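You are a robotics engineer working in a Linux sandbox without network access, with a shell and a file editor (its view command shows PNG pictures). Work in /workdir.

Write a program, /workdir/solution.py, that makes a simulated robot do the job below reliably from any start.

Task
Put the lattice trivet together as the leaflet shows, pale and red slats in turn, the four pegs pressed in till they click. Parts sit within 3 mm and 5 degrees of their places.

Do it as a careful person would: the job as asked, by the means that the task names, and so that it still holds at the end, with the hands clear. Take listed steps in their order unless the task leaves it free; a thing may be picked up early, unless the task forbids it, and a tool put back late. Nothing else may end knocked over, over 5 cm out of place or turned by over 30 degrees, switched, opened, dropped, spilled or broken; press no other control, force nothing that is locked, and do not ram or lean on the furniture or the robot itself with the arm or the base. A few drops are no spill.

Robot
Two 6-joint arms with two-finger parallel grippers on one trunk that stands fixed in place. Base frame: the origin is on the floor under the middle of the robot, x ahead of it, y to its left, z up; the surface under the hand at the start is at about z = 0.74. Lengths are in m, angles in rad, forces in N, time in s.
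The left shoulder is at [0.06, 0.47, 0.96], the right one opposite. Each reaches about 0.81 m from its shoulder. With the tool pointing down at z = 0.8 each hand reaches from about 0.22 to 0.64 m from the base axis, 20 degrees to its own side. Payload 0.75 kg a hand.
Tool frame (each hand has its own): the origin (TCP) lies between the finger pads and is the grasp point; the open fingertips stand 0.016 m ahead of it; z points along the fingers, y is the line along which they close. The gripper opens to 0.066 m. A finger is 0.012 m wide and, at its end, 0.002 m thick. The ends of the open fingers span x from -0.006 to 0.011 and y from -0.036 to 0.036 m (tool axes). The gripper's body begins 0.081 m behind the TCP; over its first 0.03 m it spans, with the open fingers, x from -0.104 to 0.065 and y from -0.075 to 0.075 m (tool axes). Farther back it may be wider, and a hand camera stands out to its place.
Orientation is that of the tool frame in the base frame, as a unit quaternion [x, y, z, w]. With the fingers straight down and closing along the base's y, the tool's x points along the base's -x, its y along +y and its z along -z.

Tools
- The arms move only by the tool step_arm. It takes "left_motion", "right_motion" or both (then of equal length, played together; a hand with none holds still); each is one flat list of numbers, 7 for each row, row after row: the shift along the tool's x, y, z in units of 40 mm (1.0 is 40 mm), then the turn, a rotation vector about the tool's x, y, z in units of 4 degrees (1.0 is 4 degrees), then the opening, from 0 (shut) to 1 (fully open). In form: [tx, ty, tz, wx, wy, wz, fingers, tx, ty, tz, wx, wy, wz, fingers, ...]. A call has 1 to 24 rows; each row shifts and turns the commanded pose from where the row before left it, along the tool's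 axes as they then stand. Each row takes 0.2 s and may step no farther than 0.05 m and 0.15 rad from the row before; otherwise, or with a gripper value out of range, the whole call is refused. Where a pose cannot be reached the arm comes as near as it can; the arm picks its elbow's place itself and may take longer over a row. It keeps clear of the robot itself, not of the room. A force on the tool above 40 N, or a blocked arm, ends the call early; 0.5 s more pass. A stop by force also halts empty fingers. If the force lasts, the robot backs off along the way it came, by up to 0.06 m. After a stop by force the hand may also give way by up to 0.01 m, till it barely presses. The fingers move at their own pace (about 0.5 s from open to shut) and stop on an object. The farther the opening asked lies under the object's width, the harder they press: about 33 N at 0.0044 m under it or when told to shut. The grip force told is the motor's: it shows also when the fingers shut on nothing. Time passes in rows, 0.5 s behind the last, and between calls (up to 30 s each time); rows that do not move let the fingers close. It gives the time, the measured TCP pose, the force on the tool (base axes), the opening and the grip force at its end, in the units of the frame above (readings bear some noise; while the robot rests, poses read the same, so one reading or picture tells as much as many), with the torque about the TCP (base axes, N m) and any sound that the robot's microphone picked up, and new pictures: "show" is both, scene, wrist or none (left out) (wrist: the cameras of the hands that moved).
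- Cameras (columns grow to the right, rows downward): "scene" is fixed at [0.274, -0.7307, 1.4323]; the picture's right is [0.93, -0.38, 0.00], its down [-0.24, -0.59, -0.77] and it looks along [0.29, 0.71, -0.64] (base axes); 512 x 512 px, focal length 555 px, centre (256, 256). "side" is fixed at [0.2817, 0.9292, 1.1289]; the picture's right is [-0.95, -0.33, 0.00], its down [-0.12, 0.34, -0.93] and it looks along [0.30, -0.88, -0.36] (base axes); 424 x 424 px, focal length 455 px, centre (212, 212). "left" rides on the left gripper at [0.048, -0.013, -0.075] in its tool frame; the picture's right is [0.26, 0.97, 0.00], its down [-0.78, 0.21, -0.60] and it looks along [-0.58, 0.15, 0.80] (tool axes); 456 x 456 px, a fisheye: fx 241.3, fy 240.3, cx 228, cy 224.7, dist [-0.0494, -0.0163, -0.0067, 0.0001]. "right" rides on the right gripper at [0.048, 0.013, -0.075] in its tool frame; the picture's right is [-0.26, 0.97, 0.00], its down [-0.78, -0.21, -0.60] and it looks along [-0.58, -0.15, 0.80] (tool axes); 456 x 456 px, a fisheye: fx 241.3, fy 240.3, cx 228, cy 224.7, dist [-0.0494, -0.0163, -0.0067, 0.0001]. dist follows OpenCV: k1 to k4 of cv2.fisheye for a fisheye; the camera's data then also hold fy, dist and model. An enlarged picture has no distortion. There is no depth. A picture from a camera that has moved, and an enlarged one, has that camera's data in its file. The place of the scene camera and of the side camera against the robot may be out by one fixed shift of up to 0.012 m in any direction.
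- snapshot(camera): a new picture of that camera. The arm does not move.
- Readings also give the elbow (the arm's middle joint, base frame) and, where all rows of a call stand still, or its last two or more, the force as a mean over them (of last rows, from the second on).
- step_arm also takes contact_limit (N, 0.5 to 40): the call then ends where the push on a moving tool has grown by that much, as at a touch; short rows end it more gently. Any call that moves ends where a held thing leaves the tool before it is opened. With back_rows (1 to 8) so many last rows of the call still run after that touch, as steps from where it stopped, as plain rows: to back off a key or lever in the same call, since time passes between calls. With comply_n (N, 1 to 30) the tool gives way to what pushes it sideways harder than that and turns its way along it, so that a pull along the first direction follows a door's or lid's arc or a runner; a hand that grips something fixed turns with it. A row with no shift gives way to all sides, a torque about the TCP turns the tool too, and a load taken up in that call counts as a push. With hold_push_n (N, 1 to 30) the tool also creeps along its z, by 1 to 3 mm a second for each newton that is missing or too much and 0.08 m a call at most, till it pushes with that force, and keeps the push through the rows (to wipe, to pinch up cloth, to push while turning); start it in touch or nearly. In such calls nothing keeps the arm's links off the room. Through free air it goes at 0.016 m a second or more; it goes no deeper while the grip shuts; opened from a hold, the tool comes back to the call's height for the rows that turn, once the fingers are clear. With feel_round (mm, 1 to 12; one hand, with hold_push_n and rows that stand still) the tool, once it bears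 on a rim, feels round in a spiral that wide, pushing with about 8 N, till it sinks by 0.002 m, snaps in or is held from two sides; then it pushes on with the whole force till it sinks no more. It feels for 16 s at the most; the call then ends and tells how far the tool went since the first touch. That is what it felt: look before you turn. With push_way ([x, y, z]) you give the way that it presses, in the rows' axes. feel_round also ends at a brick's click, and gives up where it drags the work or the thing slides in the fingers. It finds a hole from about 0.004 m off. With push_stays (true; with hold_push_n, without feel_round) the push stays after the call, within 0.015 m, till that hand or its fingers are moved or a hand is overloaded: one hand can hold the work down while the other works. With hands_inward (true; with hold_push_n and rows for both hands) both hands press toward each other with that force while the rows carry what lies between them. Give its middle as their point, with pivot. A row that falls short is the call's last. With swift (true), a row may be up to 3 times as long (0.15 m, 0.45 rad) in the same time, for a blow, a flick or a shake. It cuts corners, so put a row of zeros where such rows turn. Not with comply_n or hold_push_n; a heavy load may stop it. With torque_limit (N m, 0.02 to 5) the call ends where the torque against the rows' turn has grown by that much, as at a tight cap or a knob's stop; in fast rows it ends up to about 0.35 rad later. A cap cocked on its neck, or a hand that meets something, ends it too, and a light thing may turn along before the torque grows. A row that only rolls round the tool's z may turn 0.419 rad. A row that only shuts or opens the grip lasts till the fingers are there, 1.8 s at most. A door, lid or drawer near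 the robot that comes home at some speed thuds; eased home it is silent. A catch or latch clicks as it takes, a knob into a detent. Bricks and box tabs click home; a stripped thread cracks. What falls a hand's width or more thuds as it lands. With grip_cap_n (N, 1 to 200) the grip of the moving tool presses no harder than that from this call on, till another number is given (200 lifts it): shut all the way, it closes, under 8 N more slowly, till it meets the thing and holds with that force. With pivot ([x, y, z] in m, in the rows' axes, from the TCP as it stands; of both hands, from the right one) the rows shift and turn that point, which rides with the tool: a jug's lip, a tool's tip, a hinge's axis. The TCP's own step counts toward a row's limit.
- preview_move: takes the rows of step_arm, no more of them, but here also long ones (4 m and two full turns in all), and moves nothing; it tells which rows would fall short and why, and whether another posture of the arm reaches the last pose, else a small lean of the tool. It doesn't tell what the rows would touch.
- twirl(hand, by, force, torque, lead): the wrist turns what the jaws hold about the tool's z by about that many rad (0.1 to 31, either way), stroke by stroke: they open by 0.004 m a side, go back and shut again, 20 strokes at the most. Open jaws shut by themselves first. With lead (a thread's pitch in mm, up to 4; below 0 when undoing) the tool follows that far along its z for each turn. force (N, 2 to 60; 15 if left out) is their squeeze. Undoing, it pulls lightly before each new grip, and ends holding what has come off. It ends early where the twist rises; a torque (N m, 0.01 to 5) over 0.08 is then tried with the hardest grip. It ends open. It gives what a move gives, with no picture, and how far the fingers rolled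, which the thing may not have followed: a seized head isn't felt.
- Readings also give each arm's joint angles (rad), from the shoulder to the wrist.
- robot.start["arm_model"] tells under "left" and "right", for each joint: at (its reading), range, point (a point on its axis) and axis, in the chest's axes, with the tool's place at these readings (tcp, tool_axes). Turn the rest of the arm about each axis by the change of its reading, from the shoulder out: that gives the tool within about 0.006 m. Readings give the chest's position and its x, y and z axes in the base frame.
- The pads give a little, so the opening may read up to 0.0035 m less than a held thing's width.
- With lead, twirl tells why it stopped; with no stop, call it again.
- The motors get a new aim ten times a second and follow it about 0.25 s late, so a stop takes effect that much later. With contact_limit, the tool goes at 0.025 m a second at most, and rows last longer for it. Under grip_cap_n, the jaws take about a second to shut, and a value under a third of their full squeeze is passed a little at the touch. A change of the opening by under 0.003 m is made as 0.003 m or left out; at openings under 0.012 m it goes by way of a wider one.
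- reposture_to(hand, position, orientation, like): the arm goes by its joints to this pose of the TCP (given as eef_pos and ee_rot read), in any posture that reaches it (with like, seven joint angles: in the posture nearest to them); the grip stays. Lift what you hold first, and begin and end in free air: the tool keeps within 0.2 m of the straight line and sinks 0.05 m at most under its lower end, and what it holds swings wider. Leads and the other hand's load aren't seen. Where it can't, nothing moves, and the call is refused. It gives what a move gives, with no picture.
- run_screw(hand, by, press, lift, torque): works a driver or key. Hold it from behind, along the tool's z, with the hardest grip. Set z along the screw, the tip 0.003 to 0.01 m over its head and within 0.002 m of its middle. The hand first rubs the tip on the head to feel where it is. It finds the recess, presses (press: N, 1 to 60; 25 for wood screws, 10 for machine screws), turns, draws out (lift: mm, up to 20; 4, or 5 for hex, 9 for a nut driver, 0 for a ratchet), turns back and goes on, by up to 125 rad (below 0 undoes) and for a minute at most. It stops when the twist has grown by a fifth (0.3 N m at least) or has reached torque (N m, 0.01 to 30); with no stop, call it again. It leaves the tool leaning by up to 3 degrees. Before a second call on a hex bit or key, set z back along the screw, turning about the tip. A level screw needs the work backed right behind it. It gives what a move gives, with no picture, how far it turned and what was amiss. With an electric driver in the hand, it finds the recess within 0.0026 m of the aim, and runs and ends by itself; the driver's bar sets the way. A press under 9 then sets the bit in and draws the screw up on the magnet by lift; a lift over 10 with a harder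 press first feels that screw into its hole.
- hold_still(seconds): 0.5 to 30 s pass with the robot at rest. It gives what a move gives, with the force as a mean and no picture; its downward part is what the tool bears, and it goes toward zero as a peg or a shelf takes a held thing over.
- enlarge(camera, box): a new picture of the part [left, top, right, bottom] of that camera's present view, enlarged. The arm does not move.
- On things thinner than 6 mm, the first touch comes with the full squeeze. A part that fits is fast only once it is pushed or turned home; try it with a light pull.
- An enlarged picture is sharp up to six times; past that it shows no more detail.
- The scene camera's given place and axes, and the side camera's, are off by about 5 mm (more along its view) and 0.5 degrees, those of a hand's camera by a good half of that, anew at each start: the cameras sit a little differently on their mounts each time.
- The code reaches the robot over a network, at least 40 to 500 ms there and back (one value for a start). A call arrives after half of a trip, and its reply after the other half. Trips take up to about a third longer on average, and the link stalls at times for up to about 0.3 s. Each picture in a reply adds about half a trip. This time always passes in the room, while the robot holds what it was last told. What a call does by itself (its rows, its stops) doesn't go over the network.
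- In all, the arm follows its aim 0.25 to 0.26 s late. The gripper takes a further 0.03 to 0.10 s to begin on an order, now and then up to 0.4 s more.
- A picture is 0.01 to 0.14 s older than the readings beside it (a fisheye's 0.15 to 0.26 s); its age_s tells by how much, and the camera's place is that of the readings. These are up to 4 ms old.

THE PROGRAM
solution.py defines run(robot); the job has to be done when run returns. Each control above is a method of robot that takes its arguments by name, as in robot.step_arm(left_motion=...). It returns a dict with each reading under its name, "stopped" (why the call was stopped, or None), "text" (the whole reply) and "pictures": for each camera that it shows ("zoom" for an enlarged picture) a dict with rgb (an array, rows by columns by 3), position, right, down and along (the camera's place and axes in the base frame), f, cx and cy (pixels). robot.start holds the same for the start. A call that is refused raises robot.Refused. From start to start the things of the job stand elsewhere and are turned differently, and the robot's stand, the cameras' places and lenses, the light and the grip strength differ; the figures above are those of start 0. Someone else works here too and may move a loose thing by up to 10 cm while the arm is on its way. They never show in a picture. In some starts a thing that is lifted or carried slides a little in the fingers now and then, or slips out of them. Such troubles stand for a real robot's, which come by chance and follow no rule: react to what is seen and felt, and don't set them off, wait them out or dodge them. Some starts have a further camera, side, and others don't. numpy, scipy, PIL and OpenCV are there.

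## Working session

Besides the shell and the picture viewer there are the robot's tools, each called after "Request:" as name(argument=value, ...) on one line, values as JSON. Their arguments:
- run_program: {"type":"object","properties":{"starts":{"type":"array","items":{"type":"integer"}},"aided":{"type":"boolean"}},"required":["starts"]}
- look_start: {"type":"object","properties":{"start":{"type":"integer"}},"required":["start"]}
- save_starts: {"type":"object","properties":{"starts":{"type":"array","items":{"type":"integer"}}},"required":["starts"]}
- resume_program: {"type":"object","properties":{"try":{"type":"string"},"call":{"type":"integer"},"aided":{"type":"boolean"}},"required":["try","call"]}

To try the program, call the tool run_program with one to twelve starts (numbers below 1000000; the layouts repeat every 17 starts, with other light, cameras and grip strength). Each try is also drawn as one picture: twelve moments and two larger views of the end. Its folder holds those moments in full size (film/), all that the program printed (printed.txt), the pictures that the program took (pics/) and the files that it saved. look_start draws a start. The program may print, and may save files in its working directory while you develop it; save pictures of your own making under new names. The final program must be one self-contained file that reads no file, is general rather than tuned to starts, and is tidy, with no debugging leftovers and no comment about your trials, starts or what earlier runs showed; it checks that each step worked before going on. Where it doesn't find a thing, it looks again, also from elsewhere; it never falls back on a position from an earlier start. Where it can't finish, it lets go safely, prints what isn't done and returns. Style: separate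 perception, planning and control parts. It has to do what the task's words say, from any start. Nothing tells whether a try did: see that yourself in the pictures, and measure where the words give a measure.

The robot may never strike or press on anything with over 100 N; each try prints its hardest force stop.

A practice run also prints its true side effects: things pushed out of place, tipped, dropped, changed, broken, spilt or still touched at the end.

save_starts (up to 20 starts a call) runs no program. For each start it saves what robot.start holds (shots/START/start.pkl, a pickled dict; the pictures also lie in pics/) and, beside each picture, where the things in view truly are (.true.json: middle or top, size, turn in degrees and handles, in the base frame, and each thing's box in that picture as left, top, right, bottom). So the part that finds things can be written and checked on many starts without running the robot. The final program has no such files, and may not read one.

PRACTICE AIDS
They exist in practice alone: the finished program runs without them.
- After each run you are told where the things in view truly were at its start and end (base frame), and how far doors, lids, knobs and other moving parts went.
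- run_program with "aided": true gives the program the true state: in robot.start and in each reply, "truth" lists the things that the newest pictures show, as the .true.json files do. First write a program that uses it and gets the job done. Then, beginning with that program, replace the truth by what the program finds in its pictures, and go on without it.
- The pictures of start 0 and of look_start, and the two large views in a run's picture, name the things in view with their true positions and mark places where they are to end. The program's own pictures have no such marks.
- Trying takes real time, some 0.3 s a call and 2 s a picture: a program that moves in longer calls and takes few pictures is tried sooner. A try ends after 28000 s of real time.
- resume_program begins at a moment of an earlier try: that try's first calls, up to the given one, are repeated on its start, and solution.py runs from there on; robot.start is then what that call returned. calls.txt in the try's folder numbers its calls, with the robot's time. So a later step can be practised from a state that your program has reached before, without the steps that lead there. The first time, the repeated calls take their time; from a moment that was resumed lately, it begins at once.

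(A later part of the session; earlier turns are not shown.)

View /workdir/pics/m.png

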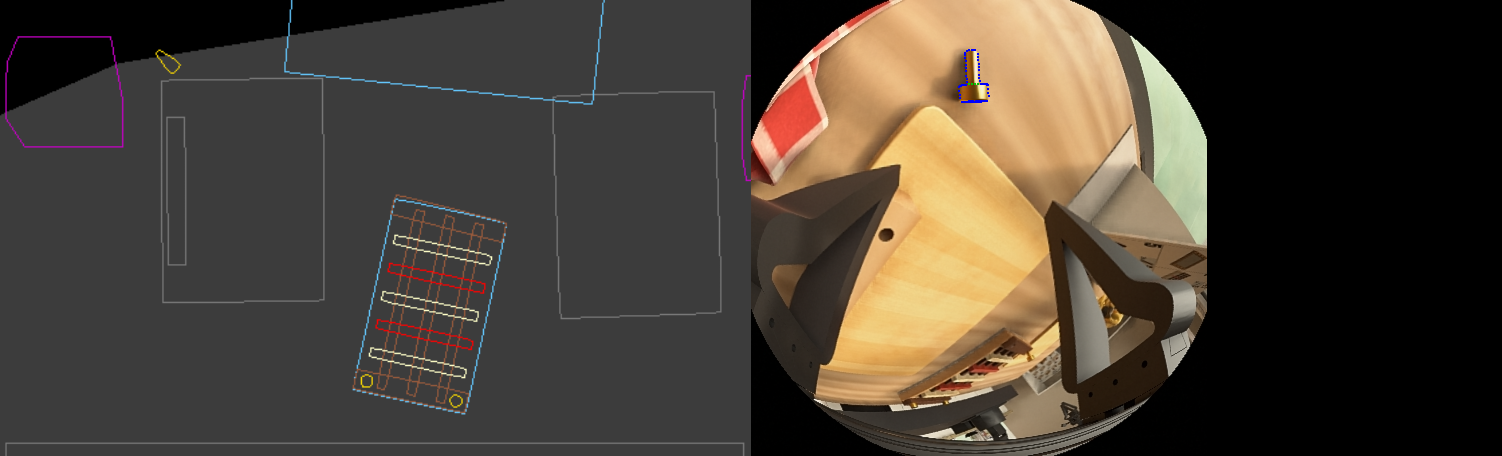

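```bash
cd /workdir; wc -l src/*.py; ls runs | tail -15; cat src/p0_head.py src/p1_model.py
```

```text
   125 src/p0_head.py
   404 src/p1_model.py
   464 src/p2_picture.py
   298 src/p2x_find.py
    83 src/p3_calib.py
   579 src/p4_plan.py
   197 src/p5_arm.py
   525 src/p6_skills.py
   215 src/p7_job.py
  2890 total
041_start7
042_start7
043_start7
044_start17
044_start20
044_start22
044_start24
044_start25
044_start27
044_start28
044_start29
044_start30
044_start31
044_start32
044_start33
"""Puts the lattice trivet together with two arms and their hand cameras.

The file has five parts: models (geometry, shapes, kinematics), perception,
planning, control, and the job that ties them together.
"""
import collections
import contextlib
import functools
import itertools

import cv2
import numpy as np
from scipy.optimize import least_squares
from scipy.spatial.transform import Rotation

MM = 0.001
DEG = np.pi / 180
X, Y, Z = np.eye(3)


class Trouble(Exception):
    """A step did not work out."""


# =============================================================================
# Models: geometry
# =============================================================================

def turn(vector):
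    """Rotation matrices of rotation vectors."""
    vector = np.array(vector, float)
    return Rotation.from_rotvec(vector.reshape(-1, 3)).as_matrix().reshape(vector.shape + (3,))


def rotvec(rotation):
    """Rotation vectors of rotation matrices or poses."""
    matrix = np.array(rotation[..., :3, :3])
    return Rotation.from_matrix(matrix.reshape(-1, 3, 3)).as_rotvec().reshape(matrix.shape[:-1])


def pose(rotation=np.eye(3), position=(0, 0, 0)):
    """Homogeneous matrices from rotations and positions."""
    rotation, position = np.asarray(rotation), np.asarray(position)
    out = np.zeros(np.broadcast_shapes(rotation.shape[:-2], position.shape[:-1]) + (4, 4))
    out[..., :3, :3], out[..., :3, 3], out[..., 3, 3] = rotation, position, 1
    return out


def shift(vector):
    return pose(position=vector)


def spin(axis, angle):
    return pose(turn(np.multiply.outer(angle, axis)))


def nudge(twist):
    """The pose of a six-vector: a rotation vector, then a shift."""
    return pose(turn(twist[..., :3]), twist[..., 3:])


def twist_of(step):
    return np.concatenate([rotvec(step), step[..., :3, 3]], -1)


def flat_pose(x, y, z, yaw):
    return pose(turn(np.multiply.outer(yaw, Z)), np.stack(np.broadcast_arrays(x, y, z), -1))


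def yaw_of(where):
    return np.arctan2(where[..., 1, 0], where[..., 0, 0])


def inverse(where):
    back = np.swapaxes(where[..., :3, :3], -1, -2)
    return pose(back, -(back @ where[..., :3, 3:])[..., 0])


def apply(where, points):
    return points @ np.swapaxes(where[..., :3, :3], -1, -2) + where[..., None, :3, 3]


def between(start, end, share):
    """Poses on the straight way from one pose to another."""
    share = np.asarray(share)[..., None]
    rotation = start[:3, :3] @ turn(share * rotvec(inverse(start) @ end))
    return pose(rotation, start[:3, 3] + share * (end[:3, 3] - start[:3, 3]))


def norm(vectors):
    return np.linalg.norm(vectors, axis=-1)


def unit(vectors):
    return vectors / np.maximum(norm(vectors), 1e-12)[..., None]


def combinations(*values):
    """Every combination of the given values, as one array for each of them."""
    return [grid.ravel() for grid in np.meshgrid(*values, indexing="ij")]


def box_points(box, spacing):
    """Points spread over the faces of a box, given by two opposite corners."""
    low, high = np.asarray(box, float)
    axes = [np.linspace(a, b, int(np.ceil((b - a) / spacing)) + 1) for a, b in zip(low, high)]
    points = np.stack(combinations(*axes), 1)
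    return points[((points == low) | (points == high)).any(1)]


def box_distance(points, box):
    """Distance of points from a box, negative inside."""
    excess = np.maximum(box[0] - points, points - box[1])
    return norm(np.maximum(excess, 0)) + np.minimum(excess.max(-1), 0)


def first_hit(eye, points, boxes):
    """Where the rays from eye through points first meet boxes; 1 is at the point."""
    ray = points - eye
    ray = np.where(np.abs(ray) < 1e-9, 1e-9, ray)[:, None]
    a, b = (boxes[:, 0] - eye) / ray, (boxes[:, 1] - eye) / ray
    near, far = np.minimum(a, b).max(-1), np.maximum(a, b).min(-1)
    return np.where((near < far) & (near > 0), near, np.inf).min(1)


# =============================================================================
# Models: the parts of the trivet
# =============================================================================

TABLE = 0.74
BOARD_THICKNESS = 0.010
FRAME_HEIGHT = 0.025
POCKET_DEPTH = 0.020
RUNNER_ROWS = np.array([-45, 0, 45]) * MM
SLAT_ROWS = np.array([-86, -43, 0, 43, 86]) * MM
HOLE_X, HOLE_Y = 0.130, 0.068
HOLE_RIM = 0.0057
NOTCH_WIDTH = 0.013
CHAMFER = 0.0015


def line_edge(start, end, face, other_face, convex=True):
    """Samples of an edge: point, tangent, its faces' normals, convexity, length."""
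    start, end = np.asarray(start, float), np.asarray(end, float)
    length = norm(end - start)
    count = max(3, int(length / 0.005))
    points = start + np.outer((np.arange(count) + 0.8) / (count + 0.6), end - start)
    rest = np.r_[unit(end - start), face, other_face, convex, length / count]
    return np.c_[points, np.tile(rest, (count, 1))]


def round_edge(centre, radius, face, outward=1, count=16):
    """Samples of a cylinder's rim, or with outward 0 of a hole's."""
    spokes = turn(np.outer(np.arange(count) * 2 * np.pi / count, Z)) @ X
    return np.c_[centre + radius * spokes, np.cross(Z, spokes), np.tile(face, (count, 1)),
                 outward * spokes, np.ones(count), np.full(count, radius * 2 * np.pi / count)]


def prism_edges(outline, axis, depth, pocket=False):
    """Edges of a prism that reaches from its anticlockwise outline against axis."""
    ahead = np.roll(outline, -1, 0)
    normals = unit(np.cross(ahead - outline, axis)) * (-1 if pocket else 1)
    drop, edges = -depth * axis, []
    for i, (a, b) in enumerate(zip(outline, ahead)):
        if norm(b - a) > 2 * CHAMFER:
            edges.append(line_edge(a, b, axis, normals[i]))
            edges.append(line_edge(a + drop, b + drop, axis if pocket else -axis, normals[i], not pocket))
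        edges.append(line_edge(a, a + drop, normals[i - 1], normals[i], normals[i - 1] @ (b - a) < 0))
    return edges


def rectangle(half_x, half_y, z):
    return np.array([[-half_x, -half_y, z], [half_x, -half_y, z], [half_x, half_y, z], [-half_x, half_y, z]])


class Shape:
    """A part's solid as boxes and its edges as samples, z up as in the finished trivet."""

    def __init__(self, name, material, boxes, edges=(np.zeros((0, 14)),)):
        self.name, self.material = name, material
        self.boxes = np.sort(np.array(boxes, float), axis=1)
        self.bounds = np.array([self.boxes[:, 0].min(0), self.boxes[:, 1].max(0)])
        self.size = self.bounds[1] - self.bounds[0]
        self.edges = np.vstack(edges)
        self.symmetries = spin(Z, np.array([0, np.pi]))

    def points(self):
        return np.vstack([box_points(box, 0.013) for box in self.boxes])

    def edges_from(self, eye):
        """The edge samples for an eye at this place in the shape's frame."""
        return self.edges

    def covers(self, eye, points):
        """Whether the rays from eye through points meet the shape's material."""
        return np.isfinite(first_hit(eye, points, self.boxes))


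class NotchedBar(Shape):
    """A runner (notches up, way 1) or a slat (notches down, way -1)."""

    def __init__(self, name, material, length, height, rows, depth, way):
        half, top, side, c = length / 2, height / 2, 0.006, CHAMFER
        ends = np.r_[half, np.add.outer(rows[::-1], [NOTCH_WIDTH / 2, -NOTCH_WIDTH / 2]).ravel(), -half]
        profile = [(-half, -top), (half, -top)]
        boxes = [[[-half, -side, -top * way], [half, side, (top - depth) * way]]]
        for a, b in ends.reshape(-1, 2):
            profile += [(a, top - depth)] * bool(a < half)
            profile += [(a, top - c), (a - c, top), (b + c, top), (b, top - c)]
            profile += [(b, top - depth)] * bool(b > -half)
            boxes.append([[a, -side, -top * way], [b, side, top * way]])
        outline = np.array([(x, -side * way, z * way) for x, z in profile])
        super().__init__(name, material, boxes, prism_edges(outline, -Y * way, 2 * side))
        self.teeth, self.tooth_width = ends.reshape(-1, 2).mean(1), ends[2] - ends[3]
        self.way, self.notch_floor = way, top - depth


class EndBar(Shape):
    def __init__(self):
        edges = prism_edges(rectangle(0.085, 0.014, 0.006), Z, 0.012)
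        for x, way in itertools.product((-HOLE_Y, HOLE_Y), (-1, 1)):
            edges.append(round_edge([x, 0, 0.006 * way], HOLE_RIM, Z * way, 0))
        super().__init__("end bar", "dark", [[[-0.085, -0.014, -0.006], [0.085, 0.014, 0.006]]], edges)
        self.symmetries = np.vstack([self.symmetries, self.symmetries @ spin(X, np.pi)])
        self.teeth = np.linspace(-0.072, 0.072, 7)


class Peg(Shape):
    """A peg with its origin in the middle of its head and its shaft along -z; both ends are rounded."""

    HEAD, SHAFT, ROUNDING = 0.011, 0.026, 0.002

    def __init__(self):
        self.cylinders = [(0.009, -self.HEAD / 2, self.HEAD / 2), (0.004, -self.HEAD / 2 - self.SHAFT, -self.HEAD / 2)]
        boxes = [[[-r, -r, low], [r, r, high]] for r, low, high in self.cylinders]
        super().__init__("peg", "brass", boxes, [round_edge(-self.HEAD / 2 * Z, 0.009, -Z, count=32)])
        self.boxes = self.boxes * [0.7, 0.7, 1]
        self.points = np.vstack([round_edge(z * Z, r, Z)[:, :3] for r, low, high in self.cylinders for z in (low, high)])
        self.symmetries = spin(Z, np.arange(24) * 15 * DEG)

    def edges_from(self, eye):
        edges, towards = [self.edges], unit(eye * [1, 1, 0])
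        for (radius, low, high), end in zip(self.cylinders, (1, -1)):
            for side in np.outer((-radius, radius), np.cross(Z, towards)):
                ends = side + np.outer(np.linspace(low + 1.2 * MM, high - 1.2 * MM, 3 - end), Z)
                edges += [line_edge(a, b, towards, -towards) for a, b in zip(ends, ends[1:])]
            rim = round_edge(((high if end > 0 else low) - end * self.ROUNDING) * Z, radius - self.ROUNDING, Z,
                             count=24 + 8 * end)
            sights = unit(eye - rim[:, :3])
            normals = unit(np.cross(rim[:, 3:6], sights))
            normals *= np.sign(normals @ (end * Z) + (normals * rim[:, 9:12]).sum(1))[:, None]
            outline = (normals @ (end * Z) > -0.1) & ((normals * rim[:, 9:12]).sum(1) > -0.1)
            edges.append(np.c_[rim[:, :3] + self.ROUNDING * normals, rim[:, 3:6], sights, -sights, rim[:, 12:]][outline])
        return np.vstack(edges)

    def covers(self, eye, points):
        ray, hit = points - eye, np.zeros(len(points), bool)
        nearest = -(ray[:, :2] @ eye[:2]) / np.maximum((ray[:, :2] ** 2).sum(1), 1e-12)
        for radius, low, high in self.cylinders:
            ends = (np.array([[low], [high]]) - eye[2]) / np.where(ray[:, 2] == 0, 1e-9, ray[:, 2])
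            share = np.clip(nearest, ends.min(0), ends.max(0))
            hit |= norm(eye[:2] + share[:, None] * ray[:, :2]) < radius
        return hit


def tip_of(peg):
    """Where the tip of a peg at this pose is."""
    return peg[:3, 3] - (Peg.HEAD / 2 + Peg.SHAFT) * peg[:3, 2]


class Frame(Shape):
    """The frame with its origin in the middle of its top; its material is the grey floor."""

    OUTER, INNER, SLOT_END, SLOT_HALF = (0.145, 0.085), (0.115, 0.075), 0.1367, 0.0066

    def __init__(self):
        (ox, oy), (ix, iy), end, low = self.OUTER, self.INNER, self.SLOT_END, -FRAME_HEIGHT
        steps = np.r_[-iy, np.add.outer(RUNNER_ROWS, [-self.SLOT_HALF, self.SLOT_HALF]).ravel(), iy]
        side = [(end if i % 2 else ix, y, 0) for i in range(7) for y in steps[i:i + 2]]
        pocket = np.vstack([side, np.multiply(side, [-1, -1, 0])])
        edges = prism_edges(rectangle(ox, oy, 0), Z, FRAME_HEIGHT) + prism_edges(pocket, Z, POCKET_DEPTH, True)
        edges = [edge[edge[:, 2] > low + MM] for edge in edges]
        boxes = [[[-ox, -oy, low], [ox, oy, -POCKET_DEPTH]]]
        for way in (-1, 1):
            boxes += [[[-ox, way * iy, low], [ox, way * oy, 0]], [[way * end, -oy, low], [way * ox, oy, 0]]]
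            boxes += [[[way * ix, a, low], [way * ox, b, 0]] for a, b in steps.reshape(-1, 2)]
            edges += [round_edge([way * HOLE_X, y, 0], 0.0044, Z, 0) for y in (-HOLE_Y, HOLE_Y)]
        super().__init__("frame", "grey", boxes, edges)

    def covers(self, eye, points):
        floor = first_hit(eye, points, self.boxes[:1])
        return floor < first_hit(eye, points, self.boxes[1:] + np.array([[-1e-5], [1e-5]]))


FRAME = Frame()
RUNNER = NotchedBar("runner", "dark", 0.272, 0.020, SLAT_ROWS, 0.010, 1)
PALE_SLAT = NotchedBar("pale slat", "pale", 0.146, 0.026, RUNNER_ROWS, 0.007, -1)
RED_SLAT = NotchedBar("red slat", "red", 0.146, 0.026, RUNNER_ROWS, 0.007, -1)
END_BAR = EndBar()
PEG = Peg()
PEG_LYING = 79 * DEG

# The leaflet's steps in order: a shape and its place in the frame's frame.
STEPS = (
    [(RUNNER, flat_pose(0, y, -0.010, 0)) for y in RUNNER_ROWS]
    + [(PALE_SLAT, flat_pose(x, 0, -0.004, np.pi / 2)) for x in SLAT_ROWS[::2]]
    + [(RED_SLAT, flat_pose(x, 0, -0.004, np.pi / 2)) for x in SLAT_ROWS[1::2]]
    + [(END_BAR, flat_pose(x, 0, 0.006, np.pi / 2)) for x in (-HOLE_X, HOLE_X)]
    + [(PEG, flat_pose(x, y, 0.0175, 0)) for x in (-HOLE_X, HOLE_X) for y in (-HOLE_Y, HOLE_Y)]
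)
GROUPS = [[0, 1, 2], [3, 4, 5], [6, 7], [8, 9], [10, 11, 12, 13]]
BAR_OF = {10: 8, 11: 8, 12: 9, 13: 9}
KINDS = (RUNNER, RED_SLAT, END_BAR, PALE_SLAT, PEG)


@functools.lru_cache(None)
def assembly(steps):
    """The frame with the parts of these steps in their places, as one shape."""
    members = [(FRAME, pose())] + [STEPS[step] for step in steps]
    edges = [np.c_[apply(place, shape.edges[:, :3]),
                   (shape.edges[:, 3:12].reshape(-1, 3) @ place[:3, :3].T).reshape(-1, 9), shape.edges[:, 12:]]
             for shape, place in members]
    return Shape("trivet", "grey", np.vstack([apply(place, shape.boxes) for shape, place in members]), edges)


class Thing:
    """A shape at a pose, and how well the pictures bear that out."""

    evidence = match = seen = 0.0
    inspected = False

    def __init__(self, shape, where, score=1.0):
        self.shape, self.pose, self.score = shape, where, score

    @property
    def position(self):
        return self.pose[:3, 3]

    @property
    def points(self):
        return apply(self.pose, self.shape.points)

    @property
    def extent(self):
        """Opposite corners of the level box around it."""
        corners = apply(self.pose, np.stack(combinations(*self.shape.bounds.T), 1))
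        return np.array([corners.min(0), corners.max(0)])


def distance_from(thing, spot):
    return box_distance(apply(inverse(thing.pose), spot[None]), thing.shape.bounds)[0]


def block(name, x, y, z, holes=()):
    """A plain box with its origin in the middle of its foot, and holes along its top."""
    edges = prism_edges(rectangle(x / 2, y / 2, z), Z, z) + [round_edge([at, 0, z], 0.0046, Z, 0) for at in holes]
    return Shape(name, "wood", [[[-x / 2, -y / 2, 0], [x / 2, y / 2, z]]], edges)


def ground(points, things):
    """The height of what lies under points: the table, or one of these level things."""
    heights = np.full(points.shape[:-1], TABLE)
    for thing in things:
        near = ((points[..., :2] > thing.extent[0, :2]) & (points[..., :2] < thing.extent[1, :2])).all(-1)
        local = apply(inverse(thing.pose), points[near])[:, None, :2]
        low, high = np.moveaxis(thing.shape.boxes, 1, 0)
        over = ((local > low[:, :2]) & (local < high[:, :2])).all(-1)
        heights[near] = np.maximum(heights[near], (over * (thing.position[2] + high[:, 2])).max(1))
    return heights


TRUNK = Thing(block("robot's trunk", 0.06, 1.1, 0.093), shift([0.148, 0, TABLE]))


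class Scene:
    """What is known of the table; the fitted parts are kept by step, in the frame's frame."""

    def __init__(self):
        self.table = self.frame = None
        self.loose, self.fitted = [], {}
        self.fixtures = [Thing(block("unexplored", 0.3, 0.7, 0.28), shift([0.84, 0, TABLE]))]

    def parts(self):
        return self.loose + [self.placed(step) for step in self.fitted]

    def placed(self, step):
        """A fitted part in the base frame."""
        return Thing(STEPS[step][0], self.frame.pose @ self.fitted[step].pose)

    @property
    def trivet(self):
        """The frame and the fitted parts, as one thing."""
        return Thing(assembly(tuple(sorted(self.fitted))), self.frame.pose)

    def hole_for(self, step):
        """The middle of the upper rim of the end bar's hole that a peg's step goes through."""
        holes = apply(self.fitted[BAR_OF[step]].pose, np.outer([-HOLE_Y, HOLE_Y], X))
        hole = min(holes, key=lambda hole: norm(hole - STEPS[step][1][:3, 3]))
        return apply(self.frame.pose, np.array([[*hole[:2], END_BAR.size[2]]]))[0]

    def peg_in(self, bar):
        """A peg that is in the end bar of this step, or None."""
        return next((self.placed(step) for step in self.fitted if BAR_OF.get(step) == bar), None)

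    def missing(self, shape):
        """How many parts of a shape are neither fitted nor known to lie somewhere."""
        return sum(wanted is shape for wanted, _ in STEPS) - sum(part.shape is shape for part in self.parts())

    def things(self, without=None, fitted=True):
        things = [TRUNK] + self.fixtures + [self.frame] * bool(self.frame) + (self.parts() if fitted else self.loose)
        return [thing for thing in things if thing is not without]


# =============================================================================
# Models: the arms
# =============================================================================

UPPER_ARM = np.array([0.05955, 0, 0.3])
FOREARM = 0.3
HAND = 0.1997
JOINT_LOW = np.array([-1.6, -1.6, 0.15, -2.2, 0.12, -2.85])
JOINT_HIGH = np.array([1.6, 1.18, 2.9, 2.2, 2.1, 2.85])
FULL_OPENING = 0.066
FINGERTIP = np.array([0.0025, 0, 0.016])
FINGERTIP_HALF_WIDTH = 0.005

# Cross sections of a finger: z, least and greatest x, inner and outer y from its pad.
FINGER = np.array([[16, -2.4, 7.4, 0, 2.6], [-20, -16, 14, 3, 18.5], [-32, -22, 16, 4.5, 22],
                   [-40, -26, 25, 5, 24], [-48, -28, 27, 5.5, 25], [-75, -21, 20, 6.5, 25]]) * MM


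def finger_corners(gap, heights):
    """Corners of both fingers' cross sections, by finger, height and corner."""
    z, low, high, inner, outer = [np.interp(-heights, -FINGER[:, 0], column) for column in FINGER.T]
    corners = np.array([[x, gap / 2 + y, z] for x in (low, high) for y in (inner, outer)]).transpose(2, 0, 1)
    return np.array([corners, corners * [1, -1, 1]])


class Hand(Shape):
    """The gripper at a gap, in the tool frame, with the room that its points should keep."""

    BODY = np.array([[[-22, -75, -100], [22, 75, -70]], [[-35, -30, -200], [35, 30, -90]],
                     [[38, -24, -86], [61, 24, -66]], [[-108, -23, -136], [-66, 23, -95]]]) * MM

    def __init__(self, gap):
        corners = finger_corners(gap, np.array([16, 12, 8, 3, -3, -11, -20, -32, -42, -55, -70]) * MM)
        slices = np.concatenate([corners[:, :-1], corners[:, 1:]], 2).reshape(-1, 8, 3)
        super().__init__("hand", "dark", np.vstack([np.stack([slices.min(1), slices.max(1)], 1), self.BODY]))
        middles = (corners[:, :, :2] + corners[:, :, 2:]) / 2
        self.points = np.vstack([corners.reshape(-1, 3), middles.reshape(-1, 3)]
                                + [box_points(box, 0.03) for box in self.BODY])
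        self.margins = 0.04 * norm(self.points * [1, 0.5, 1] - FINGERTIP)


FOREARM_BULK = Shape("forearm", "dark", [[[-0.035, -0.035, -0.03], [0.035, 0.035, FOREARM + 0.03]]])


class Fingertips(Shape):
    """The outlines of both fingertips at a gap, about the place of the camera that sees them."""

    RIDGES = np.array([[[7.4, 2.6, 16], [12.4, 14.1, -10]], [[7.4, -0.3, 16], [-2.3, -0.3, 16]],
                       [[-2.3, -0.3, 16], [-11.5, 2.1, -10]]]) * MM

    def __init__(self, gap, camera):
        ridges = [(ridge + Y * gap / 2) * [1, way, 1] - camera for way in (1, -1) for ridge in self.RIDGES]
        edges = [line_edge(*np.linspace(a, b, 3)[i:i + 2], X, -X) for a, b in ridges for i in (0, 1)]
        super().__init__("fingertips", "dark", [[[0, 0, -1], [MM, MM, -0.9]]], edges)
        self.corners = [np.vstack(ridges[:3]), np.vstack(ridges[3:])]

    def covers(self, eye, points):
        def flat(places):
            return np.float32((places - eye)[:, :2] / (places - eye)[:, 2:])
        hulls = [cv2.convexHull(flat(corners)) for corners in self.corners]
        return np.array([any(cv2.pointPolygonTest(hull, spot.tolist(), False) > 0 for hull in hulls)
                         for spot in flat(points)])


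class Kinematics:
    """Joint readings and tool poses of one arm, with corrections of its joints, base and hand."""

    def __init__(self, side, corrections=np.zeros(18)):
        self.sign = -1 if side == "left" else 1
        self.shoulder = np.array([0.06, -0.47 * self.sign, 0.96])
        self.offsets = corrections[:6]
        self.base = shift(self.shoulder) @ nudge(corrections[6:12])
        self.hand = shift(HAND * Z) @ nudge(corrections[12:])

    def links(self, joints):
        """Poses of the elbow, the wrist and the tool."""
        q = np.moveaxis(joints + self.offsets, -1, 0)
        elbow = self.base @ spin(Z, self.sign * q[0]) @ spin(Y, q[1]) @ shift(UPPER_ARM)
        wrist = elbow @ spin(Y, q[2]) @ shift(FOREARM * Z)
        return elbow, wrist, wrist @ spin(Z, self.sign * q[3]) @ spin(Y, q[4]) @ spin(Z, self.sign * q[5]) @ self.hand

    def tool(self, joints):
        return self.links(joints)[2]

    def joints(self, tool):
        wrist = inverse(self.base) @ tool @ inverse(self.hand)
        x, y, z = np.moveaxis(wrist[..., :3, 3], -1, 0)
        upper, skew = norm(UPPER_ARM), np.arctan2(UPPER_ARM[0], UPPER_ARM[2])
        bend = np.arccos(np.clip((x * x + y * y + z * z - upper ** 2 - FOREARM ** 2) / (2 * upper * FOREARM), -1, 1))
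        waist = np.arctan2(y, x)
        shoulder = (np.arctan2(np.hypot(x, y), z) - skew
                    - np.arctan2(FOREARM * np.sin(bend), upper + FOREARM * np.cos(bend)))
        rest = inverse(spin(Z, waist) @ spin(Y, shoulder + bend + skew)) @ wrist
        return np.stack([self.sign * waist, shoulder, bend + skew,
                         self.sign * np.arctan2(rest[..., 1, 2], rest[..., 0, 2]),
                         np.arccos(np.clip(rest[..., 2, 2], -1, 1)),
                         self.sign * np.arctan2(rest[..., 2, 1], -rest[..., 2, 0])], -1) - self.offsets

    def stretch(self, tool):
        """Distance from the shoulder to the wrist."""
        return norm((tool @ inverse(self.hand))[..., :3, 3] - self.base[:3, 3])

    def reaches(self, tool, limit):
        """Whether tool poses lie within this stretch and the joints' ranges."""
        near = self.stretch(tool) < limit
        joints = self.joints(tool[near])
        near[near] = ((joints > JOINT_LOW) & (joints < JOINT_HIGH)).all(-1)
        return near

    def shoulder_load(self, joints):
        """Torque of the arm's weight at the shoulder."""
        elbow, wrist, tool = [norm(link[..., :2, 3] - self.shoulder[:2]) for link in self.links(joints)]
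        return 8.8 * elbow + 7.0 * wrist + 3.8 * tool
```

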